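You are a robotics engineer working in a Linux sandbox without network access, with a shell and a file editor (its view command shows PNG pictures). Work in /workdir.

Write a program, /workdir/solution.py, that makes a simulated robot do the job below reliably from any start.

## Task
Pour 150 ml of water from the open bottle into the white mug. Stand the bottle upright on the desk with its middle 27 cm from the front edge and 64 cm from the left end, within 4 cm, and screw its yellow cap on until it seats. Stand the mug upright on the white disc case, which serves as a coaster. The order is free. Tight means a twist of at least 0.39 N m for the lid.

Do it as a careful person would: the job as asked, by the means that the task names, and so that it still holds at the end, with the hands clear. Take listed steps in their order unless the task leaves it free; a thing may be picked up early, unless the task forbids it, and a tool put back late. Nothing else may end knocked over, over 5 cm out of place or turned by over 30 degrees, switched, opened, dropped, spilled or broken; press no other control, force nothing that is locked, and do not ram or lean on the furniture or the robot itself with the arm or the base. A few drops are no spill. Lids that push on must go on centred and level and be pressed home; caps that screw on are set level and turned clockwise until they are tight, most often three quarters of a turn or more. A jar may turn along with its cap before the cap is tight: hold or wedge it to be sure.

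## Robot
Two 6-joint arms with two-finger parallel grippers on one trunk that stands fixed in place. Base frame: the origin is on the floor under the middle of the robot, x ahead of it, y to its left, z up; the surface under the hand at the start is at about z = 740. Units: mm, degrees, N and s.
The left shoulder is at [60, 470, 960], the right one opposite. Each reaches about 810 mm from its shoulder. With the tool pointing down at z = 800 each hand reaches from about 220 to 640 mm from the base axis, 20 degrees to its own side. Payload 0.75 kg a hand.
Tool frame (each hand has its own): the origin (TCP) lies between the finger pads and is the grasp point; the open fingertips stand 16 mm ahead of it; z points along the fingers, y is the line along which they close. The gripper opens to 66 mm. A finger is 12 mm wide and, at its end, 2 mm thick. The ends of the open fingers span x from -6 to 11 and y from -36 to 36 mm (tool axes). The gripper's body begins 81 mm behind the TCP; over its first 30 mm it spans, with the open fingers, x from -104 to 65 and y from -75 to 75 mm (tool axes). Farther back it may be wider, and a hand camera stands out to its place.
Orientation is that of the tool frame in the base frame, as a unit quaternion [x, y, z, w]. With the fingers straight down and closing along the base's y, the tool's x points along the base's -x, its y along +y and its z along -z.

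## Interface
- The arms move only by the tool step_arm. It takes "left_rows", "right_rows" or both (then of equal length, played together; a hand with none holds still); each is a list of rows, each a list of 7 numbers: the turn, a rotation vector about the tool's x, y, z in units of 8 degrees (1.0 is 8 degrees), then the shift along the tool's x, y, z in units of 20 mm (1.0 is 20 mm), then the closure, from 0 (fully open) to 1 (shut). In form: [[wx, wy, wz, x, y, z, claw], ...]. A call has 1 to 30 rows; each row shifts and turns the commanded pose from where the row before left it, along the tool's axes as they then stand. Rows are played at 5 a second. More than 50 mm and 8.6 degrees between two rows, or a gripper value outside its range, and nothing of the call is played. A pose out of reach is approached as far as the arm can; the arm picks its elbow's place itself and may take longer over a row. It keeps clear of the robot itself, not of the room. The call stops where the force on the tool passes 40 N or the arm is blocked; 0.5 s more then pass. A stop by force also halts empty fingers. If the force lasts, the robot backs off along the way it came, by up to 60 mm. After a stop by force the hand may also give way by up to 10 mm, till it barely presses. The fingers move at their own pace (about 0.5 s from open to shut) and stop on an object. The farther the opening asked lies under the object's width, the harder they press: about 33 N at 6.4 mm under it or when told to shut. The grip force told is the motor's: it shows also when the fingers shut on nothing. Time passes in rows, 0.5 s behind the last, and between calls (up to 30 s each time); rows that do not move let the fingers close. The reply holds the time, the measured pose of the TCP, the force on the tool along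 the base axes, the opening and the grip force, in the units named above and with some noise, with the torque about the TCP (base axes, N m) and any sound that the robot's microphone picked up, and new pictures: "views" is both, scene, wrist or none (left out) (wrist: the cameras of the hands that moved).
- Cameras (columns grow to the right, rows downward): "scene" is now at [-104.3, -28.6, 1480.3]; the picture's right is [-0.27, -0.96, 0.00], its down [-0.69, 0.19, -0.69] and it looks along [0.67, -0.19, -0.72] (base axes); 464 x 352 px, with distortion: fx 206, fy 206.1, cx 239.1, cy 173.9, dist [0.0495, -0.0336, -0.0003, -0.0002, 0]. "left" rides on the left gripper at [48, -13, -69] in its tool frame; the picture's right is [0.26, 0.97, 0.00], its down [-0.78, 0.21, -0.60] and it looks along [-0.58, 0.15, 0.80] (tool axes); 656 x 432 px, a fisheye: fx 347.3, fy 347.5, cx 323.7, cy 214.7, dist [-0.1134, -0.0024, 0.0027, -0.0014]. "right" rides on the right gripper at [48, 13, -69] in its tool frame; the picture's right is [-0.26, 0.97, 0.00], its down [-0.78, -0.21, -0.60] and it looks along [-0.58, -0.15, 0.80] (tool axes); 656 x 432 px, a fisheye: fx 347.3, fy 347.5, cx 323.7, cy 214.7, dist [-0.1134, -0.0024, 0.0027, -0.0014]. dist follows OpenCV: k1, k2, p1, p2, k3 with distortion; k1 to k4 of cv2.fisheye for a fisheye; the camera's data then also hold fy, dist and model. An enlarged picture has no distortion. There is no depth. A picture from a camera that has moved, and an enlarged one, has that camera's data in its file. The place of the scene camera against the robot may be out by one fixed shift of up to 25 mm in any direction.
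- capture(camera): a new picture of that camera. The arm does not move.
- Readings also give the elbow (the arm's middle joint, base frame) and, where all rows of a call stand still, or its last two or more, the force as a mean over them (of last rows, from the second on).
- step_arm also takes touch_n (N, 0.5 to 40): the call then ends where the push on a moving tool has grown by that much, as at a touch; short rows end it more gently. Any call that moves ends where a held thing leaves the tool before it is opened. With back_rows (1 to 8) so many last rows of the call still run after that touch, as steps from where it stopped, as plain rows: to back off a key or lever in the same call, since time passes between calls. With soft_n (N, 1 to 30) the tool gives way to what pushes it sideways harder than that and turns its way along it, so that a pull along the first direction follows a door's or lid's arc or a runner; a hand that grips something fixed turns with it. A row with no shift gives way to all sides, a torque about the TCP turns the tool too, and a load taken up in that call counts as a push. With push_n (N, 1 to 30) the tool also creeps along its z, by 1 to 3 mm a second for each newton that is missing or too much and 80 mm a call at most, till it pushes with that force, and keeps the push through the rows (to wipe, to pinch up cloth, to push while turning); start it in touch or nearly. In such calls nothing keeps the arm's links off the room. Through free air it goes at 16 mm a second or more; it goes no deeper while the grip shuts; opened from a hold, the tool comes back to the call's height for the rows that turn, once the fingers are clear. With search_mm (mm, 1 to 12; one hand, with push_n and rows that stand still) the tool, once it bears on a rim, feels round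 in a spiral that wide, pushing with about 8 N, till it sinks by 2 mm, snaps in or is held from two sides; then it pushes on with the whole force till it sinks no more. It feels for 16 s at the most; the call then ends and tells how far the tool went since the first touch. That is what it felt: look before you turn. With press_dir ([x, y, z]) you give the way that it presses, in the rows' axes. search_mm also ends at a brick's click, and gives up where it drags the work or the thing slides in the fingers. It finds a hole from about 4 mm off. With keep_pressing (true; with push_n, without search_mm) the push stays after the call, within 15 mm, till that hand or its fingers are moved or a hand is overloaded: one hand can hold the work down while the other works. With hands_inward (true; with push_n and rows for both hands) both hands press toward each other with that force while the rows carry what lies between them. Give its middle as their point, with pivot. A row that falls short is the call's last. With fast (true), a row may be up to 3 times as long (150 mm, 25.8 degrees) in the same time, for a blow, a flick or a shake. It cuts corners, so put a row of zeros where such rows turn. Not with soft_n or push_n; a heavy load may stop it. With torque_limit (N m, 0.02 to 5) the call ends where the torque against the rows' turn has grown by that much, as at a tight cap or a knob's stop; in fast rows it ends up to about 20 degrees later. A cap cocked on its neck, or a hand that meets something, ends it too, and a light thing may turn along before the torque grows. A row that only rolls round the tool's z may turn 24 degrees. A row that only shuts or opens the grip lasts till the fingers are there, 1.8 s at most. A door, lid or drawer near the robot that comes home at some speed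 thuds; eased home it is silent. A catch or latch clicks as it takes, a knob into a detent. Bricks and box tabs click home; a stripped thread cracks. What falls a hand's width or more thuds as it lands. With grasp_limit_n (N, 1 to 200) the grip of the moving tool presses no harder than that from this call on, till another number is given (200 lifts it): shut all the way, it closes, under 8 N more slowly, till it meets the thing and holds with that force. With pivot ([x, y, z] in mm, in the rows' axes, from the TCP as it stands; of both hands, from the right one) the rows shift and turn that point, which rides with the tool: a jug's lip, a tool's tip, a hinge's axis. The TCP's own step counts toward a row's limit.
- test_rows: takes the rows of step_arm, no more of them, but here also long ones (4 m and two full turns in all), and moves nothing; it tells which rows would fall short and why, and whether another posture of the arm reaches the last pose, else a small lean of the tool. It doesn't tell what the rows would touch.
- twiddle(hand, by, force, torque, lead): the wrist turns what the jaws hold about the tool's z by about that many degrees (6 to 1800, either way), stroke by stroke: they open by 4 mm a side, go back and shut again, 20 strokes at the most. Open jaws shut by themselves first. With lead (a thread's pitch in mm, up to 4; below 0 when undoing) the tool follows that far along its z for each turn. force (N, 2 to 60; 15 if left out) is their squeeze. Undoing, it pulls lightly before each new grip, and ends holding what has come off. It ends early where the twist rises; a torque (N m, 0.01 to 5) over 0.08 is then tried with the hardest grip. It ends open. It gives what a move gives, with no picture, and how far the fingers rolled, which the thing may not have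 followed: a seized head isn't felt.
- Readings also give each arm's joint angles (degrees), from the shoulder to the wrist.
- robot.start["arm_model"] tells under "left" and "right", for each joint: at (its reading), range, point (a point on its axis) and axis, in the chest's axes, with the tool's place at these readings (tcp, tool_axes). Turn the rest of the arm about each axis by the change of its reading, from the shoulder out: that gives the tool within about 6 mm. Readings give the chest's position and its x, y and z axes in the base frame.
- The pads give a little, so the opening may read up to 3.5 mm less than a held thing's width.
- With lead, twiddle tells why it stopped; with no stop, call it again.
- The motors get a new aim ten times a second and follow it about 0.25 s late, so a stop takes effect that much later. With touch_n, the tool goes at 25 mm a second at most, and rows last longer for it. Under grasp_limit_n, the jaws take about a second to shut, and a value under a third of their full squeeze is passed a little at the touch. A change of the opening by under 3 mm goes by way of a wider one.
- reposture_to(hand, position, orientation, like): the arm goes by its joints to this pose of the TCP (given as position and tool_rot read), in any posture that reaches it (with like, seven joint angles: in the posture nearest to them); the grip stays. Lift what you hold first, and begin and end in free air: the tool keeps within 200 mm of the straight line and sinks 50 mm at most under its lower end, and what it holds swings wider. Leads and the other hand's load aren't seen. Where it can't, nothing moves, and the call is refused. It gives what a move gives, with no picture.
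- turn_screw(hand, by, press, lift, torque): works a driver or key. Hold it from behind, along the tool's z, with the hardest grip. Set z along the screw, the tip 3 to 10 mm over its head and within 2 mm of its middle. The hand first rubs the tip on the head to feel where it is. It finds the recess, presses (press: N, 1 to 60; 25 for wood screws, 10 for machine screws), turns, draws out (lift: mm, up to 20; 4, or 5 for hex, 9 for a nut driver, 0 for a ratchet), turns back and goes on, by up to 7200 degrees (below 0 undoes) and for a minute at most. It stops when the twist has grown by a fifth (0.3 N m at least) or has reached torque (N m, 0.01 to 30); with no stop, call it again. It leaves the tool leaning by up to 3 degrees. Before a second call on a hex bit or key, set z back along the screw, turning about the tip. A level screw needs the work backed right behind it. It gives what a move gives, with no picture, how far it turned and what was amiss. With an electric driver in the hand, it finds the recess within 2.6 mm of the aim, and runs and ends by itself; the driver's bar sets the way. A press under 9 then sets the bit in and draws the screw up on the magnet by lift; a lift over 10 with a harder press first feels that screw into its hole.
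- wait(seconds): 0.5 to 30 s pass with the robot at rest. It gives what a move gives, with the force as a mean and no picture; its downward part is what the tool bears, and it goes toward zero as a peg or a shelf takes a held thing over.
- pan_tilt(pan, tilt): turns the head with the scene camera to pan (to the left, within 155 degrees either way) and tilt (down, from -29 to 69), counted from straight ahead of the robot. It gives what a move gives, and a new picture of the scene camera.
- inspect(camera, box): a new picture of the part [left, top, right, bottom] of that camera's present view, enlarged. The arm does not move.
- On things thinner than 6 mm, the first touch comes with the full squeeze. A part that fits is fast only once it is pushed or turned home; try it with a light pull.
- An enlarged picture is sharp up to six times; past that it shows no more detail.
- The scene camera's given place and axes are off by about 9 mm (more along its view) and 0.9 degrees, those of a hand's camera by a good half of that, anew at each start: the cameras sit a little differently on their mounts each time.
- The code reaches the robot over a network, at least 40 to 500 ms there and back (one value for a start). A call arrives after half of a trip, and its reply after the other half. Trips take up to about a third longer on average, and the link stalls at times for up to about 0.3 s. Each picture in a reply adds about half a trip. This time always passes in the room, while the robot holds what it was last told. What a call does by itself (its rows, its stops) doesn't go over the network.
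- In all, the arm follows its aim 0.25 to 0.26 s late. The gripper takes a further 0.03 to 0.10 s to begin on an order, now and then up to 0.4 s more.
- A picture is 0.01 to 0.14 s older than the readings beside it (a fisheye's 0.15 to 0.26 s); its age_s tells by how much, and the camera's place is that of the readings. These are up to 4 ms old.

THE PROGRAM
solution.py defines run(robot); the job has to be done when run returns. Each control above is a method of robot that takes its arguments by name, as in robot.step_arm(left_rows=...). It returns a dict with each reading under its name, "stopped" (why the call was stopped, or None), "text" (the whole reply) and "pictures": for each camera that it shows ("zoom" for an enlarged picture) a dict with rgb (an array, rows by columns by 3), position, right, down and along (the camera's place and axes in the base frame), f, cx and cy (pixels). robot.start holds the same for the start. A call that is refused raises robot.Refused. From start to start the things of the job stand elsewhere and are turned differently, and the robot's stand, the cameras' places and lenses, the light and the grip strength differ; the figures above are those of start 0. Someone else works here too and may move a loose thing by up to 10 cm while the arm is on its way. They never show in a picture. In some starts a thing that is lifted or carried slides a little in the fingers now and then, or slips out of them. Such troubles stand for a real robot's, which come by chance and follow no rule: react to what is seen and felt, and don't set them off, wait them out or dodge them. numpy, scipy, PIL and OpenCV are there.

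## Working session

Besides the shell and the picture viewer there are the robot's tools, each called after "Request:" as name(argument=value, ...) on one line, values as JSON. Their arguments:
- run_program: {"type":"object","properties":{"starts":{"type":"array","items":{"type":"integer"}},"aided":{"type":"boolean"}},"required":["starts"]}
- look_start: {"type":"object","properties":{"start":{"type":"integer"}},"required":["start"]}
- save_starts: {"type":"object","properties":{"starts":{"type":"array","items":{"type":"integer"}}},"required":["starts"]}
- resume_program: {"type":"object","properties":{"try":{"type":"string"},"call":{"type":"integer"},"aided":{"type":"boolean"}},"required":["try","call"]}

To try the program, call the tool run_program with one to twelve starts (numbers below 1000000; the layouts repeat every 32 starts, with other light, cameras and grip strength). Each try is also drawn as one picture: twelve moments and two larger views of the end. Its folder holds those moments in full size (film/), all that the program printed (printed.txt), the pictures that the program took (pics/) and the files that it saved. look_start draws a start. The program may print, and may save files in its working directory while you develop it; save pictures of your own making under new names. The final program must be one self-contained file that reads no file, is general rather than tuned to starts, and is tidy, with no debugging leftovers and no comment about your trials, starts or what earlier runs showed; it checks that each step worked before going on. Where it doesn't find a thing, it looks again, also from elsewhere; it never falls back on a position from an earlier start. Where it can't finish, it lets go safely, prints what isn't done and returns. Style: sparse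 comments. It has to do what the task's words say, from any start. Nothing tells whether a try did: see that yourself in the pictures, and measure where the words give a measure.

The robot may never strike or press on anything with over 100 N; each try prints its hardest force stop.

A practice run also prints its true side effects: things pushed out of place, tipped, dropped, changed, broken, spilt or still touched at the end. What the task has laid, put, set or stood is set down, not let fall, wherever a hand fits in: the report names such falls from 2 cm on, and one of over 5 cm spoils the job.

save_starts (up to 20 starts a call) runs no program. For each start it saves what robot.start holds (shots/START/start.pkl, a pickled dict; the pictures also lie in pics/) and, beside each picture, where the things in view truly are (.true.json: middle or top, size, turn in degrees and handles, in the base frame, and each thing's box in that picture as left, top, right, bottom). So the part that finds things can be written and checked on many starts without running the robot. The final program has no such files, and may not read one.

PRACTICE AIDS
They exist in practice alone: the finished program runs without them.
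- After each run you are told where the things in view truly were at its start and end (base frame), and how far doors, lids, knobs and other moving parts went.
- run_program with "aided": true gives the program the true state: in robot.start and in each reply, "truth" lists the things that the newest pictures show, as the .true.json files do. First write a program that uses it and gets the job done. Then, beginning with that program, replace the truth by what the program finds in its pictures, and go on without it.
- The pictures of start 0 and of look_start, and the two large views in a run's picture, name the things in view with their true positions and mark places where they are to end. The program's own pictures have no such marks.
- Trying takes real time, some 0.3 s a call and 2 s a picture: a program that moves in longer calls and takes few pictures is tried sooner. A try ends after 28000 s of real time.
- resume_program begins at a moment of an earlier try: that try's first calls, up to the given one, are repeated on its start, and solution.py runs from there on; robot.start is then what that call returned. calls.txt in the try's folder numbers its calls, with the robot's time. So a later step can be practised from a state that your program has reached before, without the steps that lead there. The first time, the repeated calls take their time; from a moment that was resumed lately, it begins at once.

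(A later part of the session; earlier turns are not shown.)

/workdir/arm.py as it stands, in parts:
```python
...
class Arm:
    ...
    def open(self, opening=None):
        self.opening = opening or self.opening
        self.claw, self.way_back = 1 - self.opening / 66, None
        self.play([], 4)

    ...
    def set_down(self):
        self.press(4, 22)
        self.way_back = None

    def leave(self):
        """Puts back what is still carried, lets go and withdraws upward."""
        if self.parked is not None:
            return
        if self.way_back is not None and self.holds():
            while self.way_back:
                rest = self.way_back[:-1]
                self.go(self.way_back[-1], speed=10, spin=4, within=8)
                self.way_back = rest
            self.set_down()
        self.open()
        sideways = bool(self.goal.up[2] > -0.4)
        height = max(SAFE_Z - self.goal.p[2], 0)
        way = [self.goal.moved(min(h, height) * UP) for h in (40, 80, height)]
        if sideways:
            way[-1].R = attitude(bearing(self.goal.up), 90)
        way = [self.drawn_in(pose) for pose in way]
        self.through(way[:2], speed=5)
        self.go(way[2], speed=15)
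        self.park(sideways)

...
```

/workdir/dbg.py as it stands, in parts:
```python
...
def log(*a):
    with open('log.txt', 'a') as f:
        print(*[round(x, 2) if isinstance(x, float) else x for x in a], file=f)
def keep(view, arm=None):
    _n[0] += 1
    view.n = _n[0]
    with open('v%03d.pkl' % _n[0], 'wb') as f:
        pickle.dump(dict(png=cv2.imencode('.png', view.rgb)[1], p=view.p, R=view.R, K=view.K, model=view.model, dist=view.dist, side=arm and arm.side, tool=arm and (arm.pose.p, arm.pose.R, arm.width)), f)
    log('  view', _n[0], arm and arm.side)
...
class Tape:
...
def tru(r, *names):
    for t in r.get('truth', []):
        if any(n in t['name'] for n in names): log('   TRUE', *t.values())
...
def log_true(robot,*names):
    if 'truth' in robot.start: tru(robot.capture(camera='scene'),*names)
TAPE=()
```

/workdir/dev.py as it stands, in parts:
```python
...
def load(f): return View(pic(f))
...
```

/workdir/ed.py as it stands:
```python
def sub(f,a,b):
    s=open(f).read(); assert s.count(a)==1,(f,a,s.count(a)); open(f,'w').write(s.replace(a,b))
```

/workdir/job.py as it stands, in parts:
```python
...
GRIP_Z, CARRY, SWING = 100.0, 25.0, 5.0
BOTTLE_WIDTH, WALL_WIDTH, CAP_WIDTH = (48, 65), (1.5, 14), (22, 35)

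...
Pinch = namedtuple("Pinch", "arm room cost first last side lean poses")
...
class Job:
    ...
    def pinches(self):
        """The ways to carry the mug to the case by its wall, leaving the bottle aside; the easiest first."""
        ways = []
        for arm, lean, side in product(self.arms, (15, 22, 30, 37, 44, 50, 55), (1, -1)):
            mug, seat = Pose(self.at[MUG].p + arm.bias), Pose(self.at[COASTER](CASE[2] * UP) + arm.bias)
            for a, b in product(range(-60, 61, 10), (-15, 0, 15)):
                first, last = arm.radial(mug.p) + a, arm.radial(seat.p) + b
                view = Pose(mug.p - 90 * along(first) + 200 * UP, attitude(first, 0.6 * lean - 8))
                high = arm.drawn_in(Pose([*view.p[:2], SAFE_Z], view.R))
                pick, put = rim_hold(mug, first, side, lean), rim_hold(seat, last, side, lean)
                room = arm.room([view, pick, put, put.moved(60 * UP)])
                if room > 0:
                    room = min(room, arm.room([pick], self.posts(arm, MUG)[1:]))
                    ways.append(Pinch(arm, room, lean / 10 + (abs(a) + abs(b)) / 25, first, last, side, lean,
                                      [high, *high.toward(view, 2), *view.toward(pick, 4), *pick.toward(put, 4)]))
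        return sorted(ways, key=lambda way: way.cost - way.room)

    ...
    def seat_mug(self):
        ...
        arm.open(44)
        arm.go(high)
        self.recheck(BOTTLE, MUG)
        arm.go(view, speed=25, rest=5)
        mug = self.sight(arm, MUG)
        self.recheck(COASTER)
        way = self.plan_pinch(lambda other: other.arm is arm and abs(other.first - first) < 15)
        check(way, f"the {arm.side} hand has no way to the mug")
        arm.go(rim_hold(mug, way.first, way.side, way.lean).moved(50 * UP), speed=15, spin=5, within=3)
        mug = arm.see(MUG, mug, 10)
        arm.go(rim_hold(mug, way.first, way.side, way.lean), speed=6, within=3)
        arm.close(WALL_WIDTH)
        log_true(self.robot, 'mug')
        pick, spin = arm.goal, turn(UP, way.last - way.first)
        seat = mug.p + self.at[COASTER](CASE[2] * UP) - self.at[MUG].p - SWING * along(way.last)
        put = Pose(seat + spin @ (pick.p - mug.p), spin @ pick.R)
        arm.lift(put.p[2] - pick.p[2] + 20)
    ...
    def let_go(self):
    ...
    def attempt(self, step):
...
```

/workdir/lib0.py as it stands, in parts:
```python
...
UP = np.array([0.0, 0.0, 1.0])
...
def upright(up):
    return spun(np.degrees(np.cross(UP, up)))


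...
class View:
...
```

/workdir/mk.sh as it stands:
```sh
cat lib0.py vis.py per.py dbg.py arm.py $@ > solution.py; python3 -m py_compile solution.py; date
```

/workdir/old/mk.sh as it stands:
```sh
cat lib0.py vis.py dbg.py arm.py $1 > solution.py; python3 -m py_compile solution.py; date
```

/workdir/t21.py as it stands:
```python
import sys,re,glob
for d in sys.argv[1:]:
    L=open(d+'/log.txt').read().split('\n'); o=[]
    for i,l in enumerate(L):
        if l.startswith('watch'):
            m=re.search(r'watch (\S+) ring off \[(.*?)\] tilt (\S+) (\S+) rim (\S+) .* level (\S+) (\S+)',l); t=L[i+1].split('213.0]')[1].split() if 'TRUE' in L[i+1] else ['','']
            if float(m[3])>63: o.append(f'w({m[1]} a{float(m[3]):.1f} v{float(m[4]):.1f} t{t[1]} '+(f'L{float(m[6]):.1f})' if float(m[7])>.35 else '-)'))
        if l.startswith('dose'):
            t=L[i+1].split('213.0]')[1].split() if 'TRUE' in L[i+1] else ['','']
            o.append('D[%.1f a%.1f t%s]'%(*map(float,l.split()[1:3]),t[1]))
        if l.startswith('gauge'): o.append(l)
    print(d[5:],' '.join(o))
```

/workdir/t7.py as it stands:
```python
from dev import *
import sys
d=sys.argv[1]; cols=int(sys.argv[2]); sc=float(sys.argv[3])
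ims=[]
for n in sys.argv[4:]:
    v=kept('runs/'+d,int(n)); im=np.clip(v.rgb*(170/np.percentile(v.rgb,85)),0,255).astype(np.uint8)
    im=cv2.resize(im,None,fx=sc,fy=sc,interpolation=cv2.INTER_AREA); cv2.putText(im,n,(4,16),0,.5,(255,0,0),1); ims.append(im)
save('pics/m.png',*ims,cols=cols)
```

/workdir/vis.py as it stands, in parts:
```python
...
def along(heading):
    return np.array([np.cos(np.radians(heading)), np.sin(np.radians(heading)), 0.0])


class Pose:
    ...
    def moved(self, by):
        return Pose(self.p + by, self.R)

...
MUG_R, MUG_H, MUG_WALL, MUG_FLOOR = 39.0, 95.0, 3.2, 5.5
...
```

```bash
cd /workdir; python3 lg.py 026_start32 'pinch (>>pinch (' 24 a; ls runs/026_start32/film; python3 t21.py runs/026_* | sed 's/w([^)]*)//g'; python3 t34.py runs/026_*
```

```text
pinch ('left', (13), (4), (-58), (-59), (-1), (30))
L40 [388 48.8 881] err [-1.1 5.7 -6.4] [1.1 0.9 0.2] F [-9 11 3] q [52 25 97 1 31 -7] w 44.2 
L41 [388 48.8 881] err [-2.1 0.3 -4.3] [0.7 0.1 0.1] F [-6 11 3] q [52 25 96 -0 30 -6] w 44.2 
L42 [388 48.8 881] err [-1.5 -1.1 -3.1] [0.2 0.1 0] F [-4 5 3] q [52 25 96 1 30 -7] w 44.2 
 cands 10 [52.3 50.3 49.5]
 see mug [417 60.3 743] [-2.5 -1.3] 0.52 in tool [14.1 25.6 39.1] v26
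L44 [382 40.6 833] err [3 -3.9 3.4] [-0.4 -0.3 -0.1] F [2 -3 6] q [53 30 97 0 22 -6] w 44.2 
L45 [382 40.6 833] err [0 0.2 -2.1] [0 -0.1 -0.2] F [4 -4 4] q [53 30 99 0 21 -6] w 44.2 
L46 [382 40.6 833] err [-1.2 -0.1 -2.9] [-0.1 0 -0.1] F [4 -3 5] q [53 30 99 0 21 -6] w 4.4 
 TRUE mug [401, 71, 788] 177 2 [738, 838] 
L48 [382 40.6 863] err [-6.8 6.8 -29.3] [2.1 1.9 -0.2] F [-0 0 -13] q [53 29 99 0 25 -6] w 4.4 
L49 [382 40.6 863] err [-2.8 3.5 -22.9] [1.5 1.1 -0.2] F [0 -2 -12] q [53 29 98 0 25 -6] w 4.4 
L50 [382 40.6 863] err [1.7 -0.3 -15.4] [0.3 0.3 0.4] F [4 -3 -10] q [53 28 97 -1 24 -4] w 4.4 
L51 [382 40.6 863] err [0.9 -1.5 -6.8] [-0.1 0.1 0.3] F [1 -2 -13] q [53 27 97 -0 25 -5] w 4.4 
 TRUE mug [401, 69, 814] 178 2 [764, 864] 
L53 [504 -17.1 861] err [-31.4 10.7 3.1] [-1 -0.6 0.1] F [17 -18 -4] q [48 42 69 5 38 -14] w 0 stopped in row 12 (left hand): the held thing left the tool; the commanded 
MISSED the left arm stopped: stopped in row 12 (left hand): the held thing left the tool; the commanded pose is now the measured one
 TRUE bottle [433, -159, 846] 131 0 [740, 953]
 TRUE mug [346, -39, 771] 112 89 [709, 832] 
 TRUE lid [310, -200, 746] -90 0 [740, 753]
L55 [473 -6.4 864] err [-1.4 0.5 0.9] [-0.2 -0 -0] F [15 -14 -4] q [48 42 69 5 38 -14] w 43.6 
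L56 [473 -6.4 944] err [-3.9 1.7 -3.3] [0.3 0.1 0.1] F [0 1 -9] q [48 37 63 4 49 -12] w 43.6 
L57 [469 -2.9 1055] err [-5.2 2.2 9.4] [-0.6 -0.7 -0.2] F [-8 9 -10] q [48 35 44 3 69 -11] w 43.6 
L58 [400 470 1100] err [6.2 -1.6 -10.6] [0 1.4 -0.7] F [15 -1 5] q [0 -1 86 0 97 -0] w 43.6 
00_0s.png
01_25s.png
02_33s.png
03_54s.png
04_73s.png
05_92s.png
06_104s.png
07_128s.png
08_150s.png
09_177s.png
10_192s.png
11_225s.png
026_start32 
026_start37 D[80.5 a81.3 t79]  D[82.0 a82.9 t81]  D[83.5 a83.9 t82]  D[85.0 a85.3 t83]  D[86.0 a86.7 t85]  D[86.2 a86.9 t85]  gauge 43.48 0.99
026_start38 D[80.5 a77.2 t80] D[82.0 a78.7 t80] D[83.5 a80.2 t82] D[85.0 a81.4 t83] D[86.2 a82.6 t84] D[86.7 a83.4 t85] gauge 42.66 1.0
026_start39 D[80.5 a74.4 t79] D[82.0 a76.0 t80] D[83.5 a77.5 t82] D[85.0 a78.6 t83] D[86.3 a80.3 t85] D[86.5 a80.7 t85] gauge 43.45 0.99
026_start41 D[80.5 a75.2 t77] D[82.0 a76.3 t79] D[83.5 a78.1 t80] D[85.0 a80.0 t82] D[87.2 a81.7 t84] D[88.3 a82.7 t85] D[88.7 a83.1 t85] gauge 41.59 1.0
026_start42 D[80.5 a79.2 t80] D[82.0 a80.8 t82] D[83.5 a82.0 t83] D[85.0 a83.8 t85] D[85.3 a84.4 t85] gauge 43.56 0.99
026_start45 D[80.5 a80.6 t80]  D[82.0 a82.5 t82]  D[83.5 a83.7 t83]  D[84.8 a84.8 t85]  D[85.1 a85.5 t85]  gauge 43.2 0.96
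026_start46 D[80.5 a80.1 t80]  D[82.0 a81.3 t81] D[83.5 a83.0 t83]  D[85.2 a84.5 t84]  D[85.9 a85.4 t85] gauge 42.02 1.0
026_start52 D[80.5 a80.6 t80]  D[82.0 a81.7 t81]  D[83.5 a83.5 t83]  D[85.2 a85.6 t85]  D[85.5 a85.6 t85]  gauge 42.16 0.99
026_start53 D[80.5 a75.6 t79] D[82.0 a76.6 t81] D[83.5 a78.3 t82] D[85.0 a79.7 t84] D[86.0 a80.7 t85] D[86.2 a80.9 t83] D[86.7 a81.2 t83] D[87.2 a81.9 t84] D[87.7 a82.1 t84] D[88.2 a82.8 t85] D[88.3 a82.8 t84]
026_start60 D[80.5 a75.5 t79] D[82.0 a76.9 t80] D[83.5 a78.1 t81] D[85.0 a79.8 t83] D[86.2 a80.8 t84] D[86.8 a81.3 t84] D[87.1 a81.6 t83] D[87.6 a81.9 t84] D[88.1 a82.6 t84] D[88.6 a82.5 t84] D[89.1 a83.1 t84] gauge 40.94 1.0
026_start61 D[80.5 a78.2 t80] D[82.0 a79.7 t81] D[83.5 a81.4 t83] D[84.9 a82.5 t84] D[85.5 a83.2 t85] D[85.6 a83.4 t85] gauge 43.27 1.0
026_32 l lean 30.0 side -1.0 rot -1.0 | (t2 m+0 a+0 w4.4) (t2 m+26 a+26 w4.4) MISSED the left arm stopped: stopped in 
026_37 l lean 22.0 side 1.0 rot 30.0 | (t2 m+2 a+0 w4.1) (t1 m+26 a+26 w4.1) (t6 m+34 a+31 w3.5) [ 0. -7.]
026_38 l lean 22.0 side 1.0 rot 6.0 | (t0 m+0 a+0 w5.1) (t2 m+26 a+26 w5.0) (t3 m+30 a+31 w5.0) [ 2. -3.]
026_39 l lean 22.0 side -1.0 rot 7.0 | (t0 m-0 a+0 w4.7) (t4 m+24 a+26 w4.5) (t5 m+30 a+33 w4.5) [ 2. -2.]
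026_41 l lean 50.0 side 1.0 rot 63.0 | (t1 m+0 a+0 w7.6) (t5 m+22 a+27 w6.8) (t5 m+24 a+34 w6.6) [ 5. -5.]
026_42 l lean 30.0 side 1.0 rot 21.0 | (t3 m+2 a+0 w4.9) (t2 m+30 a+28 w4.8) (t1 m+30 a+33 w4.8) [ 7. 10.]
026_45 l lean 37.0 side 1.0 rot 63.0 | (t0 m-0 a+0 w6.0) (t3 m+22 a+24 w5.7) (t2 m+24 a+31 w5.7) [-1.  7.]
026_46 l lean 44.0 side 1.0 rot 38.0 | (t1 m+0 a+0 w8.6) (t5 m+28 a+26 w7.9) (t5 m+38 a+35 w7.9) [-3.  2.]
026_52 l lean 22.0 side -1.0 rot 24.0 | (t0 m+0 a+0 w5.2) (t1 m+28 a+28 w5.2) (t2 m+32 a+32 w5.2) [-1.  2.]
026_53 r lean 22.0 side 1.0 rot -5.0 | (t3 m+0 a+0 w4.7) (t3 m+32 a+32 w4.7) (t3 m+40 a+40 w4.7) [ 1. -2.]
026_60 r lean 22.0 side 1.0 rot -15.0 | (t0 m-0 a+0 w5.0) (t3 m+26 a+28 w4.9) (t3 m+32 a+36 w4.9) [-2. -5.]
026_61 l lean 22.0 side 1.0 rot 8.0 | (t1 m+0 a+0 w4.3) (t3 m+28 a+28 w3.9) (t3 m+32 a+33 w3.8) [-1. 11.]
```

View /workdir/runs/026_start32/film.png

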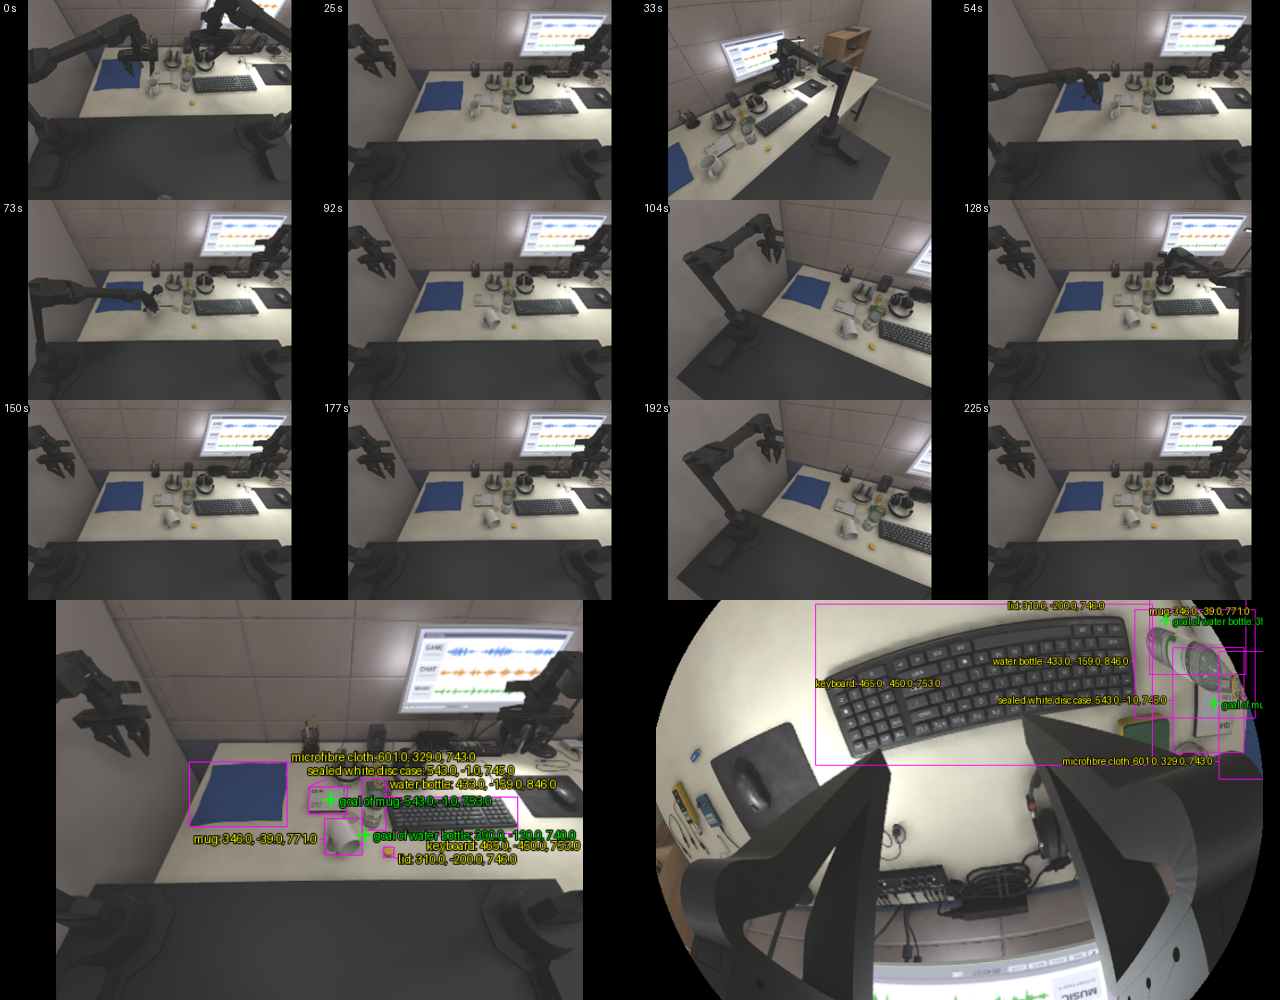

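```bash
cd /workdir && cat > x2.py <<'EOF'


_play = Arm.play
def play(self, poses, rest=0, **o):
    if self.claw == 1 and getattr(self, 'widths', 0) == WALL_WIDTH:
        try:
            _play(self, poses, rest, views='both', **o)
        finally:
            tru(self.reply, 'mug')
            for k, p in self.reply['pictures'].items():
                keep(View(p))
    else:
        _play(self, poses, rest, **o)
Arm.play = play

def run(robot):
    robot = Tape(robot, *TAPE)
    job = Job(robot)
    job.attempt(job.set_up)
    for _ in range(3):
        try:
            job.seat_mug()
            break
        except Missed as e:
            print(e); log('MISSED', e); log_true(robot, 'mug')
            if 'held' in str(e): break
            job.let_go()
EOF
sh mk.sh job.py x2.py
```

```text
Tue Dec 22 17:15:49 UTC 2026
```

Request:
run_program(starts=[17,21,32], aided=true)

```text
start 17: the program ran to its end; ended at 158 s after 110 calls; force stops 0; side effects: none; picture: runs/027_start17/film.png
truly, at the start (base frame, mm): water bottle middle [411.0, -39.0, 846.0], turned 111.0 degrees; mug middle [401.0, 102.0, 787.0], turned -2.0 degrees; left desk end top [465.0, -105.0, 740.0], turned -90.0 degrees; sealed white disc case middle [540.0, 0.0, 745.0], turned -90.0 degrees; lid middle [310.0, -200.0, 746.0], turned -90.0 degrees; sponge middle [588.0, -210.0, 756.0]
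truly, at the end (base frame, mm): water bottle middle [387.0, -120.0, 846.0], turned 93.0 degrees; mug middle [563.0, -2.0, 798.0], turned -27.0 degrees; left desk end top [465.0, -105.0, 740.0], turned -90.0 degrees; sealed white disc case middle [542.0, -2.0, 745.0], turned -90.0 degrees; keyboard middle [465.0, -450.0, 753.0], turned -88.0 degrees; black headphones middle [684.0, -350.0, 783.0], turned -90.0 degrees; sponge middle [588.0, -210.0, 756.0]; snack bar middle [715.0, -222.0, 750.0], turned -6.0 degrees; lid middle [310.0, -200.0, 746.0], turned -90.0 degrees; monitor middle [881.0, -584.0, 1087.0], turned to 0.0 degrees (shut 0.0, open -8.0); microfibre cloth middle [601.0, 329.0, 743.0], its own corners [[424.0, 487.0, 743.0], [445.0, 164.0, 744.0], [767.0, 178.0, 743.0], [747.0, 500.0, 745.0]], 100% lying open; left earbud middle [702.0, -647.0, 753.0], turned -90.0 degrees; spare appliance plug middle [845.0, -372.0, 750.0], turned 25.0 degrees
truly, parts that move: monitor turns from 0 (shut) to -8 (open) degrees: 0 at the start, 0 to 0 on the way, 0 at the end

start 21: the program ran to its end; ended at 261 s after 141 calls; force stops 0; side effects: none; picture: runs/027_start21/film.png
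truly, at the start (base frame, mm): water bottle middle [387.0, -80.0, 846.0], turned -120.0 degrees; mug middle [368.0, 20.0, 787.0], turned 179.0 degrees; left desk end top [465.0, -155.0, 740.0], turned -90.0 degrees; sealed white disc case middle [540.0, -50.0, 745.0], turned -90.0 degrees; lid middle [310.0, -250.0, 746.0], turned -90.0 degrees
truly, at the end (base frame, mm): water bottle middle [390.0, -170.0, 846.0], turned -137.0 degrees; mug middle [528.0, -48.0, 798.0], turned 171.0 degrees; left desk end top [465.0, -155.0, 740.0], turned -90.0 degrees; sealed white disc case middle [542.0, -50.0, 745.0], turned -90.0 degrees; keyboard middle [465.0, -500.0, 753.0], turned -88.0 degrees; lid middle [310.0, -250.0, 746.0], turned -90.0 degrees; sponge middle [588.0, -260.0, 756.0]; black headphones middle [684.0, -400.0, 783.0], turned -90.0 degrees; microfibre cloth middle [601.0, 279.0, 743.0], its own corners [[424.0, 437.0, 743.0], [445.0, 114.0, 744.0], [767.0, 128.0, 743.0], [747.0, 450.0, 745.0]], 100% lying open
truly, parts that move: monitor turns from 0 (shut) to -8 (open) degrees: 0 at the start, 0 to 0 on the way, 0 at the end
the right hand's camera lost sight of the mug

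start 32: the program ran to its end; ended at 105 s after 66 calls; force stops 0; side effects: none; picture: runs/027_start32/film.png
truly, at the start (base frame, mm): water bottle middle [433.0, -159.0, 846.0], turned 131.0 degrees; mug middle [398.0, 68.0, 787.0], turned 169.0 degrees; left desk end top [465.0, -105.0, 740.0], turned -90.0 degrees; sealed white disc case middle [540.0, 0.0, 745.0], turned -90.0 degrees; lid middle [310.0, -200.0, 746.0], turned -90.0 degrees
truly, at the end (base frame, mm): water bottle middle [433.0, -159.0, 846.0], turned 131.0 degrees; mug middle [526.0, 0.0, 798.0], turned 171.0 degrees; left desk end top [465.0, -105.0, 740.0], turned -90.0 degrees; sealed white disc case middle [542.0, 0.0, 745.0], turned -90.0 degrees; keyboard middle [465.0, -450.0, 753.0], turned -88.0 degrees; microfibre cloth middle [601.0, 329.0, 743.0], its own corners [[424.0, 487.0, 743.0], [445.0, 164.0, 744.0], [767.0, 178.0, 743.0], [747.0, 500.0, 745.0]], 100% lying open; lid middle [310.0, -200.0, 746.0], turned -90.0 degrees
```

```bash
cd /workdir && sed -n 44,56p runs/026_start32/calls.txt | cut -c1-260; python3 - <<'EOF'
import pickle
for n in (46,48,51,53):
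    name,r=pickle.load(open(f'runs/026_start32/tape/{n:03d}.pkl','rb'))
    print(n,name,{k:v for k,v in r.items() if k.startswith('left') or k in('time_s',) or 'sound' in k}); 
print(r['text'][-400:])
EOF
```

```text
44 64.3 s step_arm
45 65.7 s step_arm
46 67.7 s step_arm
47 68.0 s capture
48 70.3 s step_arm
49 71.7 s step_arm
50 73.1 s step_arm
51 74.5 s step_arm
52 74.8 s capture
53 78.1 s step_arm
54 78.5 s capture
55 80.4 s step_arm
56 84.5 s step_arm
46 step_arm {'time_s': 67.7, 'left_position': [381.0, 40.5, 830.5], 'left_tool_rot': [0.473, 0.841, -0.106, 0.24], 'left_ft_force': [4.0, -3.4, 4.8], 'left_mean force': [3.24, -4.57, 4.45], 'left_ft_torque': [0.62, 0.34, -0.05], 'left_width': 4.4, 'left_finger_force': 33.1, 'left_joint angles': [53.2, 29.9, 0.0, 98.9, 0.2, 20.8, -5.8], 'left_elbow': [181.9, 309.1, 1186.9], "left joints allow a turn about the tool's z of": [170.0, -180.0]}
48 step_arm {'time_s': 70.3, 'left_position': [375.4, 47.4, 834.1], 'left_tool_rot': [0.476, 0.846, -0.098, 0.217], 'left_ft_force': [-0.5, 0.5, -12.8], 'left_mean force': [-0.77, 0.4, -13.28], 'left_ft_torque': [-0.35, -0.21, -0.04], 'left_width': 4.4, 'left_finger_force': 32.8, 'left_joint angles': [53.2, 28.9, 0.0, 98.6, 0.5, 25.0, -6.0], 'left_elbow': [178.1, 312.4, 1192.5], "left joints allow a turn about the tool's z of": [170.0, -180.0]}
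51 step_arm {'time_s': 74.5, 'left_position': [383.1, 39.1, 856.6], 'left_tool_rot': [0.47, 0.843, -0.106, 0.24], 'left_ft_force': [1.1, -1.8, -13.3], 'left_mean force': [0.25, -0.71, -13.39], 'left_ft_torque': [-0.35, -0.25, -0.02], 'left_width': 4.4, 'left_finger_force': 33.3, 'left_joint angles': [53.1, 27.3, 0.0, 97.3, -0.2, 25.1, -5.1], 'left_elbow': [175.4, 318.4, 1196.9], "left joints allow a turn about the tool's z of": [170.0, -180.0]}
53 step_arm {'time_s': 78.1, 'left_position': [472.6, -6.4, 864.5], 'left_tool_rot': [0.475, 0.837, -0.111, 0.248], 'left_ft_force': [16.8, -18.4, -3.5], 'left_ft_torque': [0.34, 0.2, -0.07], 'left_width': 0.0, 'left_finger_force': 24.7, 'left_joint angles': [48.2, 42.3, 0.0, 68.7, 4.8, 37.7, -14.0], 'left_elbow': [222.2, 285.8, 1141.8], "left joints allow a turn about the tool's z of": [160.0, -190.0]}
e: 0.1
right_joint angles: [-0.1, -2.9, 0.0, 86.6, 0.1, 96.9, -0.1]
right_elbow: [105.4, -469.1, 1263.3]
left joints allow a turn about the tool's z of: [160.0, -190.0]
chest position: [-0.0, -0.1, 959.9]
chest axes: [[1.0, 0.0, 0.0], [0.0, 1.0, 0.0], [0.0, 0.0, 1.0]]
head pan, tilt: [0.1, 47.9]
stopped in row 12 (left hand): the held thing left the tool; the commanded pose is now the measured one
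```

```bash
cd /workdir && cat x2.py > x3.py && echo "TAPE=('026_start32',52)" >> x3.py && sh mk.sh job.py x3.py
```

```text
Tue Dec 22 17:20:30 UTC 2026
```

Request:
resume_program(try="026_start32", call=52, aided=true)

```text
start 32: the program ran to its end; ended at 89 s after 2 calls; force stops 0; side effects: none; picture: runs/028_start32/film.png
truly, at the start (base frame, mm): water bottle middle [433.0, -159.0, 846.0], turned 131.0 degrees; mug middle [398.0, 68.0, 787.0], turned 169.0 degrees; left desk end top [465.0, -105.0, 740.0], turned -90.0 degrees; sealed white disc case middle [540.0, 0.0, 745.0], turned -90.0 degrees; lid middle [310.0, -200.0, 746.0], turned -90.0 degrees
truly, at the end (base frame, mm): water bottle middle [433.0, -159.0, 846.0], turned 131.0 degrees; mug middle [418.0, -11.0, 787.0], turned 163.0 degrees; left desk end top [465.0, -105.0, 740.0], turned -90.0 degrees; sealed white disc case middle [540.0, 0.0, 745.0], turned -90.0 degrees; sponge middle [588.0, -210.0, 756.0]; lid middle [310.0, -200.0, 746.0], turned -90.0 degrees; grey headphones middle [699.0, -91.0, 783.0], turned -102.0 degrees; snack bar middle [715.0, -222.0, 750.0], turned -6.0 degrees; keyboard middle [465.0, -450.0, 753.0], turned -88.0 degrees; pen middle [836.0, 55.0, 815.0], turned 29.0 degrees; pencil middle [833.0, 86.0, 829.0], turned -29.0 degrees; microfibre cloth middle [601.0, 329.0, 743.0], its own corners [[424.0, 487.0, 743.0], [445.0, 164.0, 744.0], [767.0, 178.0, 743.0], [747.0, 500.0, 745.0]], 100% lying open; pen middle [859.0, 42.0, 815.0], turned 91.0 degrees; pen pot middle [861.0, 70.0, 789.0], turned -90.0 degrees; marker pen middle [863.0, 87.0, 811.0], turned 17.0 degrees; pencil middle [888.0, 55.0, 829.0],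 turned 150.0 degrees
the left arm stopped: stopped in row 12 (left hand): the held thing left the tool; the commanded pose is now the measured one
```

```bash
cd /workdir && python3 lg.py 028_start32 'held thing' 8 a 2; ls runs/028_start32/*.pkl | tail -3; python3 t7.py 028_start32 2 1 27 28
```

```text
 TRUE mug [401, 69, 814] 178 2 [764, 863] 
 TRUE mug [401, 69, 814] 178 2 [764, 864] 
L53 [504 -17.1 861] err [-31.5 10.8 3.1] [-1 -0.6 0.1] F [16 -19 -4] q [48 42 69 5 38 -14] w 0 stopped in row 12 (left hand): the held thing left the tool; the commanded 
 TRUE mug [418, -11, 787] 163 0 [740, 835] 
MISSED the left arm stopped: stopped in row 12 (left hand): the held thing left the tool; the commanded pose is now the measured one
 TRUE mug [418, -11, 787] 163 0 [740, 835] 

runs/028_start32/v026.pkl
runs/028_start32/v027.pkl
runs/028_start32/v028.pkl
```

View /workdir/pics/m.png

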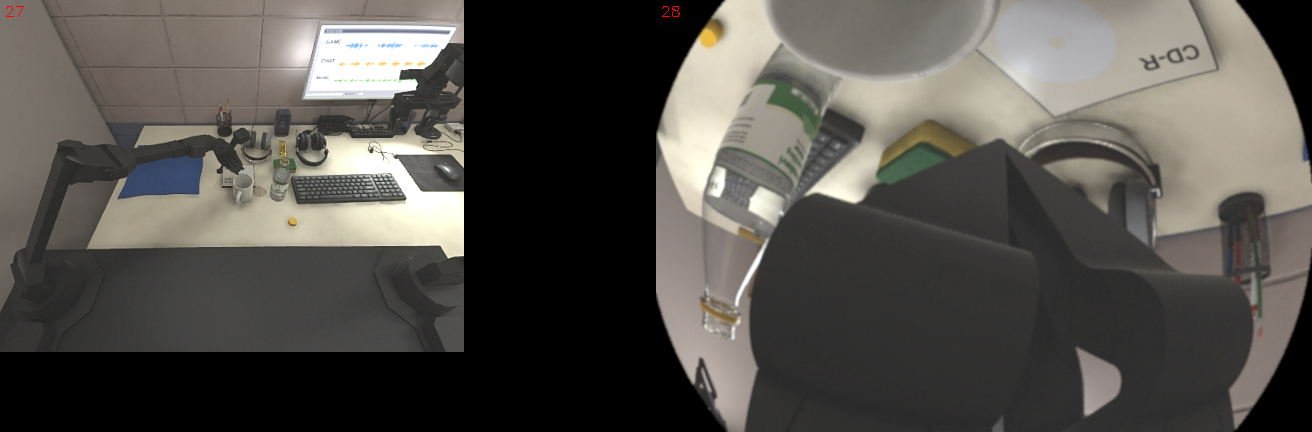

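```bash
cd /workdir && cat > x3.py <<'EOF'


_go = Arm.go
def go(self, pose, **o):
    if self.claw == 1 and getattr(self, 'widths', 0) == WALL_WIDTH and o.get('spin') == 3:
        self.play([], 6, grasp_limit_n=FORCE)
        log('force', self.reply[self.side + '_finger_force']); log_true(self.robot, 'mug')
        o['speed'] = SPEED
    _go(self, pose, **o)
Arm.go = go

def run(robot):
    robot = Tape(robot, *TAPE)
    job = Job(robot)
    job.attempt(job.set_up)
    try:
        job.seat_mug()
    except Missed as e:
        print(e); log('MISSED', e); robot.wait(seconds=2); log_true(robot, 'mug')
TAPE=('026_start32',52)
FORCE, SPEED = 14, 10
EOF
sh mk.sh job.py x3.py
```

```text
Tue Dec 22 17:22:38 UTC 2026
```

Request:
resume_program(try="026_start32", call=52, aided=true)

```text
start 32: the program ran to its end; ended at 93 s after 5 calls; force stops 0; side effects: mug tipped; picture: runs/029_start32/film.png
truly, at the start (base frame, mm): water bottle middle [433.0, -159.0, 846.0], turned 131.0 degrees; mug middle [398.0, 68.0, 787.0], turned 169.0 degrees; left desk end top [465.0, -105.0, 740.0], turned -90.0 degrees; sealed white disc case middle [540.0, 0.0, 745.0], turned -90.0 degrees; lid middle [310.0, -200.0, 746.0], turned -90.0 degrees
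truly, at the end (base frame, mm): water bottle middle [433.0, -159.0, 846.0], turned 131.0 degrees; mug middle [419.0, 13.0, 785.0], turned 164.0 degrees; left desk end top [465.0, -105.0, 740.0], turned -90.0 degrees; sealed white disc case middle [540.0, 0.0, 745.0], turned -90.0 degrees; sponge middle [588.0, -210.0, 756.0]; grey headphones middle [699.0, -91.0, 783.0], turned -102.0 degrees; lid middle [310.0, -200.0, 746.0], turned -90.0 degrees; snack bar middle [715.0, -222.0, 750.0], turned -6.0 degrees; keyboard middle [465.0, -450.0, 753.0], turned -88.0 degrees; pen middle [836.0, 55.0, 815.0], turned 29.0 degrees; pencil middle [833.0, 86.0, 829.0], turned -29.0 degrees; microfibre cloth middle [601.0, 329.0, 743.0], its own corners [[424.0, 487.0, 743.0], [445.0, 164.0, 744.0], [767.0, 178.0, 743.0], [747.0, 500.0, 745.0]], 100% lying open; pen middle [859.0, 42.0, 815.0], turned 91.0 degrees; pen pot middle [861.0, 70.0, 789.0], turned -90.0 degrees; marker pen middle [863.0, 87.0, 811.0], turned 17.0 degrees; pencil middle [888.0, 55.0, 829.0], turned 150.0 degrees
the left arm stopped: stopped in row 12 (left hand): the held thing left the tool; the commanded pose is now the measured one
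```

```bash
cd /workdir && python3 lg.py 029_start32 'force' 14 a 1
```

```text
L53 [382 40.6 863] err [2.3 -3 -1.7] [-0.4 -0.3 0] F [7 -11 -7] q [53 27 97 -0 25 -5] w 4.7 
force 13.9
 TRUE mug [402, 67, 818] 178 3 [768, 869] 
L55 [504 -17.1 861] err [-29.4 11.7 3.1] [-1.4 -0.7 0] F [17 -18 -5] q [48 42 69 5 37 -15] w 0 stopped in row 12 (left hand): the held thing left the tool; the commanded 
MISSED the left arm stopped: stopped in row 12 (left hand): the held thing left the tool; the commanded pose is now the measured one
 TRUE mug [419, 13, 785] 164 41 [707, 863] 
```

```bash
cd /workdir && for s in 17 21 32; do grep "TRUE mug" runs/027_start$s/log.txt | awk '{printf "%s ", $5}'; echo; done; python3 t34.py runs/02[123]_start17 runs/02[123]_start21 runs/02[123]_start0; ls -d runs/*_start17 runs/*_start21
```

```text
788.0] 788.0] 791.0] 798.0] 808.0] 815.0] 815.0] 827.0] 823.0] 823.0] 801.0] 798.0] 
787.0] 788.0] 788.0] 788.0] 792.0] 801.0] 809.0] 810.0] 823.0] 821.0] 815.0] 815.0] 799.0] 798.0] 
788.0] 788.0] 789.0] 793.0] 797.0] 806.0] 807.0] 824.0] 818.0] 811.0] 811.0] 800.0] 798.0] 
022_17 l lean 30.0 side -1.0 rot -21.0 | (t0 m+0 a+0 w5.8) MISSED the left hand lost what it held
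022_17 l lean 30.0 side -1.0 rot -27.0 | (t0 m+0 a+0 w5.7) (t4 m+38 a+40 w5.7) (t4 m+48 a+45 w5.7) [4. 5.]
runs/005_start21
runs/022_start17
runs/025_start21
runs/027_start17
runs/027_start21Traceback (most recent call last):
  File "/workdir/t34.py", line 5, in <module>
    L=open(d+'/log.txt').read().split('\n')
      ~~~~^^^^^^^^^^^^^^
FileNotFoundError: [Errno 2] No such file or directory: 'runs/02[123]_start21/log.txt'
```

```bash
cd /workdir && python3 - <<'EOF'
s=open('x3.py').read()
s=s.replace("""        self.play([], 6, grasp_limit_n=FORCE)
        log('force', self.reply[self.side + '_finger_force']); log_true(self.robot, 'mug')
        o['speed'] = SPEED
""","""        log('force'); pose = pose.moved(-11 * UP)
        o['speed'] = SPEED
""")
open('x3.py','w').write(s)
EOF
sh mk.sh job.py x3.py
```

```text
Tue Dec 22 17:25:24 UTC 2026
```

Request:
resume_program(try="026_start32", call=52, aided=true)

```text
start 32: the program ran to its end; ended at 92 s after 3 calls; force stops 0; side effects: none; picture: runs/030_start32/film.png
truly, at the start (base frame, mm): water bottle middle [433.0, -159.0, 846.0], turned 131.0 degrees; mug middle [398.0, 68.0, 787.0], turned 169.0 degrees; left desk end top [465.0, -105.0, 740.0], turned -90.0 degrees; sealed white disc case middle [540.0, 0.0, 745.0], turned -90.0 degrees; lid middle [310.0, -200.0, 746.0], turned -90.0 degrees
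truly, at the end (base frame, mm): water bottle middle [433.0, -159.0, 846.0], turned 131.0 degrees; mug middle [418.0, -15.0, 787.0], turned 163.0 degrees; left desk end top [465.0, -105.0, 740.0], turned -90.0 degrees; sealed white disc case middle [546.0, -1.0, 745.0], turned -90.0 degrees; sponge middle [588.0, -210.0, 756.0]; grey headphones middle [699.0, -91.0, 783.0], turned -102.0 degrees; lid middle [310.0, -200.0, 746.0], turned -90.0 degrees; snack bar middle [715.0, -222.0, 750.0], turned -6.0 degrees; keyboard middle [465.0, -450.0, 753.0], turned -88.0 degrees; pen middle [836.0, 55.0, 815.0], turned 29.0 degrees; pencil middle [833.0, 86.0, 829.0], turned -29.0 degrees; microfibre cloth middle [601.0, 329.0, 743.0], its own corners [[424.0, 487.0, 743.0], [445.0, 164.0, 744.0], [767.0, 178.0, 743.0], [747.0, 500.0, 745.0]], 100% lying open; pen middle [859.0, 42.0, 815.0], turned 91.0 degrees; pen pot middle [861.0, 70.0, 789.0], turned -90.0 degrees; marker pen middle [863.0, 87.0, 811.0], turned 17.0 degrees; pencil middle [888.0, 55.0, 829.0], turned 150.0 degrees
the left arm stopped: stopped in row 13 (left hand): the held thing left the tool; the commanded pose is now the measured one
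```

```bash
cd /workdir && python3 lg.py 030_start32 'force' 14 a 1
```

```text
 TRUE mug [401, 69, 814] 178 2 [764, 864] 
force
L53 [504 -17.1 850] err [-27.2 9.3 5.5] [-1.1 -0.6 0.1] F [17 -20 -4] q [48 44 68 5 37 -14] w 0 stopped in row 13 (left hand): the held thing left the tool; the commanded
MISSED the left arm stopped: stopped in row 13 (left hand): the held thing left the tool; the commanded pose is now the measured one
 TRUE mug [418, -15, 787] 163 0 [740, 835] 
```

```bash
cd /workdir && cat > x3.py <<'EOF'


_rim = rim_hold
def rim_hold(mug, heading, side, lean, depth=20):
    return _rim(mug, heading, side, lean, 36 if Tape.n >= 43 else 20)

def run(robot):
    robot = Tape(robot, *TAPE)
    job = Job(robot)
    job.attempt(job.set_up)
    try:
        job.seat_mug()
    except Missed as e:
        print(e); log('MISSED', e); robot.wait(seconds=2); log_true(robot, 'mug')
TAPE=('026_start32',43)
EOF
sh mk.sh job.py x3.py; sed -n 40,44p runs/026_start32/calls.txt
```

```text
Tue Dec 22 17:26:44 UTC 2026
40 57.9 s step_arm
41 59.4 s step_arm
42 60.7 s step_arm
43 61.0 s inspect
44 64.3 s step_arm
```

Request:
resume_program(try="026_start32", call=43, aided=true)

```text
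start 32: the program ran to its end; ended at 92 s after 11 calls; force stops 0; side effects: mug is still touched; picture: runs/031_start32/film.png
truly, at the start (base frame, mm): water bottle middle [433.0, -159.0, 846.0], turned 131.0 degrees; mug middle [398.0, 68.0, 787.0], turned 169.0 degrees; left desk end top [465.0, -105.0, 740.0], turned -90.0 degrees; sealed white disc case middle [540.0, 0.0, 745.0], turned -90.0 degrees; lid middle [310.0, -200.0, 746.0], turned -90.0 degrees
truly, at the end (base frame, mm): water bottle middle [433.0, -159.0, 846.0], turned 131.0 degrees; mug middle [484.0, 37.0, 798.0], turned 134.0 degrees; left desk end top [465.0, -105.0, 740.0], turned -90.0 degrees; sealed white disc case middle [536.0, 3.0, 745.0], turned -91.0 degrees; sponge middle [588.0, -210.0, 756.0]; grey headphones middle [699.0, -91.0, 783.0], turned -102.0 degrees; lid middle [310.0, -200.0, 746.0], turned -90.0 degrees; snack bar middle [715.0, -222.0, 750.0], turned -6.0 degrees; pen middle [836.0, 55.0, 815.0], turned 29.0 degrees; pencil middle [833.0, 86.0, 829.0], turned -29.0 degrees; keyboard middle [465.0, -450.0, 753.0], turned -88.0 degrees; pen middle [859.0, 42.0, 815.0], turned 91.0 degrees; pen pot middle [861.0, 70.0, 789.0], turned -90.0 degrees; marker pen middle [863.0, 87.0, 811.0], turned 17.0 degrees; microfibre cloth middle [601.0, 329.0, 743.0], its own corners [[424.0, 487.0, 743.0], [445.0, 164.0, 744.0], [767.0, 178.0, 743.0], [747.0, 500.0, 745.0]], 100% lying open; pencil middle [888.0, 55.0, 829.0], turned 150.0 degrees
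the left arm stopped: stopped in row 15 (left hand): the held thing left the tool; the commanded pose is now the measured one
```

```bash
cd /workdir && python3 lg.py 031_start32 'cands 10' 24 a 1
```

```text
 cands 10 [52.3 50.3 49.5]
 see mug [417 60.3 743] [-2.5 -1.3] 0.52 in tool [14.1 25.6 39.1] v26
L44 [389 35.4 818] err [1.3 -1.5 0.9] [-0.2 0 -0.3] F [-2 4 5] q [53 33 96 1 21 -7] w 43.9 
L45 [389 35.4 818] err [0.5 -2.5 0.6] [-0.5 0.2 -0.1] F [-4 4 7] q [53 33 96 2 20 -7] w 6.8 
 TRUE mug [408, 71, 789] 163 5 [735, 842] 
L47 [389 35.4 848] err [-3.9 3.1 -26.7] [1.6 1.7 -0.3] F [5 -6 -12] q [53 32 96 1 24 -7] w 6.8 
L48 [389 35.4 848] err [-1.4 3 -20.5] [1.4 1 0.1] F [2 -0 -11] q [53 32 96 0 24 -6] w 6.8 
L49 [389 35.4 848] err [-0.2 1.1 -13.6] [0.7 0.6 0.1] F [1 -1 -11] q [53 31 96 0 24 -6] w 6.8 
L50 [389 35.4 848] err [1.4 -0.5 -4.7] [-0.1 -0 0.4] F [2 -4 -10] q [53 30 96 0 24 -6] w 6.8 
 TRUE mug [409, 72, 814] 163 5 [760, 868] 
L52 [511 -22.3 846] err [-6.5 -1.6 13.7] [-2.4 -1.4 -0.1] F [19 -18 1] q [47 50 56 6 42 -16] w 0.1 stopped in row 15 (left hand): the held thing left the tool; the comman
MISSED the left arm stopped: stopped in row 15 (left hand): the held thing left the tool; the commanded pose is now the measured one
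 TRUE mug [484, 37, 798] 134 0 [750, 845] 
```

```bash
cd /workdir && cat > p10.py <<'EOF'
from ed import sub
J='job.py'
sub(J,'''def rim_hold(mug, heading, side, lean, depth=20):
    plumb = upright(mug.up)
    run = depth * np.tan(np.radians(lean + 15))
    sag = 35 - np.sqrt(35 ** 2 - (min(run, 55) / 2 + 4) ** 2)
    tip = (MUG_H - depth) * UP + side * (37 - sag / 2) * along(heading + 90) + (min(run, 55) / 2 - 10) * along(heading)
''','''def rim_hold(mug, heading, side, lean):
    """Pinches the wall as deep as the leaning finger fits in, so that a sliding mug lands before it is out."""
    plumb, slope = upright(mug.up), np.tan(np.radians(lean + 15))
    depth = np.clip(46 / slope, 20, 36)
    run = depth * slope
    sag = 35 - np.sqrt(35 ** 2 - (run / 2 + 4) ** 2)
    tip = (MUG_H - depth) * UP + side * (37 - sag / 2) * along(heading + 90) + (run / 2 - 10) * along(heading)
''')
sub(J,"(48, 65), (1.5, 14)","(48, 65), (1.5, 20)")
sub(J,"ways.append(Pinch(arm, room, lean / 10 + (abs(a) + abs(b)) / 25,","ways.append(Pinch(arm, room, (lean / 20) ** 2 + (abs(a) + abs(b)) / 25,")
sub(J,"way.side, way.lean).moved(50 * UP)","way.side, way.lean).moved(62 * UP)")
sub('arm.py','''            self.set_down()
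        self.open()
''','''            self.set_down()
        self.way_back = None
        if self.width > 1:
            self.open()
''')
EOF
cp job.py old/job_p9.py; cp arm.py old/arm_p9.py
cat > x3.py <<'EOF'


_rim = rim_hold
def rim_hold(mug, heading, side, lean, depth=20):
    return _rim(mug, heading, side, lean, 36 if Tape.n >= 43 else 20)
_go = Arm.go
def go(self, pose, **o):
    if self.claw == 1 and getattr(self, 'widths', 0) == WALL_WIDTH and o.get('spin') == 3:
        pose = self.goal.moved([-70, 140, 0])
    _go(self, pose, **o)
Arm.go = go
def run(robot):
    robot = Tape(robot, *TAPE)
    job = Job(robot)
    job.attempt(job.set_up)
    try:
        job.seat_mug()
    except Missed as e:
        print(e); log('MISSED', e); robot.wait(seconds=2); log_true(robot, 'mug')
TAPE=('026_start32',43)
EOF
sh mk.sh job.py x3.py
```

```text
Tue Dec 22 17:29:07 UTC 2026
```

Request:
resume_program(try="026_start32", call=43, aided=true)

```text
start 32: the program ran to its end; ended at 113 s after 23 calls; force stops 0; side effects: none; picture: runs/032_start32/film.png
truly, at the start (base frame, mm): water bottle middle [433.0, -159.0, 846.0], turned 131.0 degrees; mug middle [398.0, 68.0, 787.0], turned 169.0 degrees; left desk end top [465.0, -105.0, 740.0], turned -90.0 degrees; sealed white disc case middle [540.0, 0.0, 745.0], turned -90.0 degrees; lid middle [310.0, -200.0, 746.0], turned -90.0 degrees
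truly, at the end (base frame, mm): water bottle middle [433.0, -159.0, 846.0], turned 131.0 degrees; mug middle [356.0, 189.0, 787.0], turned 151.0 degrees; left desk end top [465.0, -105.0, 740.0], turned -90.0 degrees; sealed white disc case middle [540.0, 0.0, 745.0], turned -90.0 degrees; keyboard middle [465.0, -450.0, 753.0], turned -88.0 degrees; microfibre cloth middle [601.0, 329.0, 743.0], its own corners [[424.0, 487.0, 743.0], [445.0, 164.0, 744.0], [767.0, 178.0, 743.0], [747.0, 500.0, 745.0]], 100% lying open; lid middle [310.0, -200.0, 746.0], turned -90.0 degrees
the mug isn't on the middle of the case
```

```bash
cd /workdir && python3 lg.py 032_start32 'cands 10' 24 m 1 | tail -9; python3 p10.py && python3 t16.py | cut -d'(' -f2 | cut -d')' -f1 | tr '\n' ';'
```

```text
L59 [320 170 1055] err [0.2 2.3 -19.4] [1.9 1.6 0] F [2 -0 -9] q [47 -11 113 4 48 -13] w 43.5 
L60 [400 470 1100] err [-1 -1.7 -4.8] [0.1 0.3 -0.6] F [-13 -1 -9] q [0 -3 87 -0 97 -0] w 43.5 
 TRUE mug [356, 189, 787] 151 0 [740, 835] 
 TRUE sealed white disc case [540, 0, 745] [142, 125, 10] -90 0 [740, 750]
 spot mug [364 180 755] 0.8 v28
 spot disc case [545 4.5 741] 1 v29
MISSED the mug isn't on the middle of the case
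 TRUE mug [356, 189, 787] 151 0 [740, 835] 

'l', 10, 0, -15, -1, 30;'r', 15, 40, 15, -1, 50;'l', 11, 0, -15, -1, 30;'r', 7, -20, 15, 1, 30;'l', 17, -30, 0, -1, 37;'l', 18, 0, -15, -1, 22;'l', 18, 0, 15, 1, 22;'l', 17, 10, -15, -1, 22;'l', 17, -30, 0, -1, 37;'r', 8, -10, 0, 1, 22;'l', 18, 0, -15, -1, 22;'l', 18, -60, 0, -1, 37;'l', 18, 20, 0, -1, 37;'l', 11, 10, -15, -1, 30;'l', 17, -30, -15, -1, 50;'l', 11, 0, -15, -1, 30;'l', 17, 60, 0, -1, 37;'l', 15, 30, 0, 1, 37;'l', 11, 10, -15, -1, 30;'l', 11, 0, -15, -1, 30;'l', 17, -20, -15, -1, 22;'r', 16, -20, 15, 1, 22;'l', 10, 0, 15, 1, 30;'l', 15, -60, 0, 1, 44;'l', 15, -30, 0, -1, 37;'r', 14, -40, -15, 1, 30;'r', 16, -20, 15, 1, 22;'l', 4, -20, -15, -1, 55;'r', 16, 0, 15, 1, 22;'l', 20, 20, 0, -1, 30;'l', 18, -60, 0, 1, 37;'r', 16, 0, 15, 1, 22;
```

```bash
cd /workdir && python3 lg.py 032_start32 'cands 10' 14 m 1 | tail -11
```

```text
 TRUE mug [407, 71, 788] 166 4 [736, 841] 
L50 [389 35.4 848] err [2 -1.8 -2] [-0.4 -0.3 0] F [11 -15 -9] q [53 30 96 0 24 -6] w 6.9 
 TRUE mug [409, 71, 817] 164 6 [763, 871] 
L54 [319 175 848] err [0.3 -0.8 7.4] [-0.7 -0.8 -0] F [4 -2 -4] q [47 6 133 16 10 -27] w 3.3 
 TRUE mug [346, 202, 796] 151 11 [736, 856] 
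L56 [319 175 848] err [1.2 -5.3 0] [-2.1 -1.9 -0.2] F [1 1 7] q [48 8 133 27 6 -37] w 3.3 
L57 [320 170 848] err [0.2 1.1 -1.9] [0.2 0.2 -0] F [1 1 4] q [48 8 133 27 6 -37] w 43.5 
L58 [320 170 928] err [-3.8 5.7 -17.7] [1.9 1.6 -0.1] F [-1 -1 -11] q [47 -2 129 7 23 -18] w 43.5 
L59 [320 170 1055] err [0.2 2.3 -19.4] [1.9 1.6 0] F [2 -0 -9] q [47 -11 113 4 48 -13] w 43.5 
L60 [400 470 1100] err [-1 -1.7 -4.8] [0.1 0.3 -0.6] F [-13 -1 -9] q [0 -3 87 -0 97 -0] w 43.5 
 TRUE mug [356, 189, 787] 151 0 [740, 835] 
```

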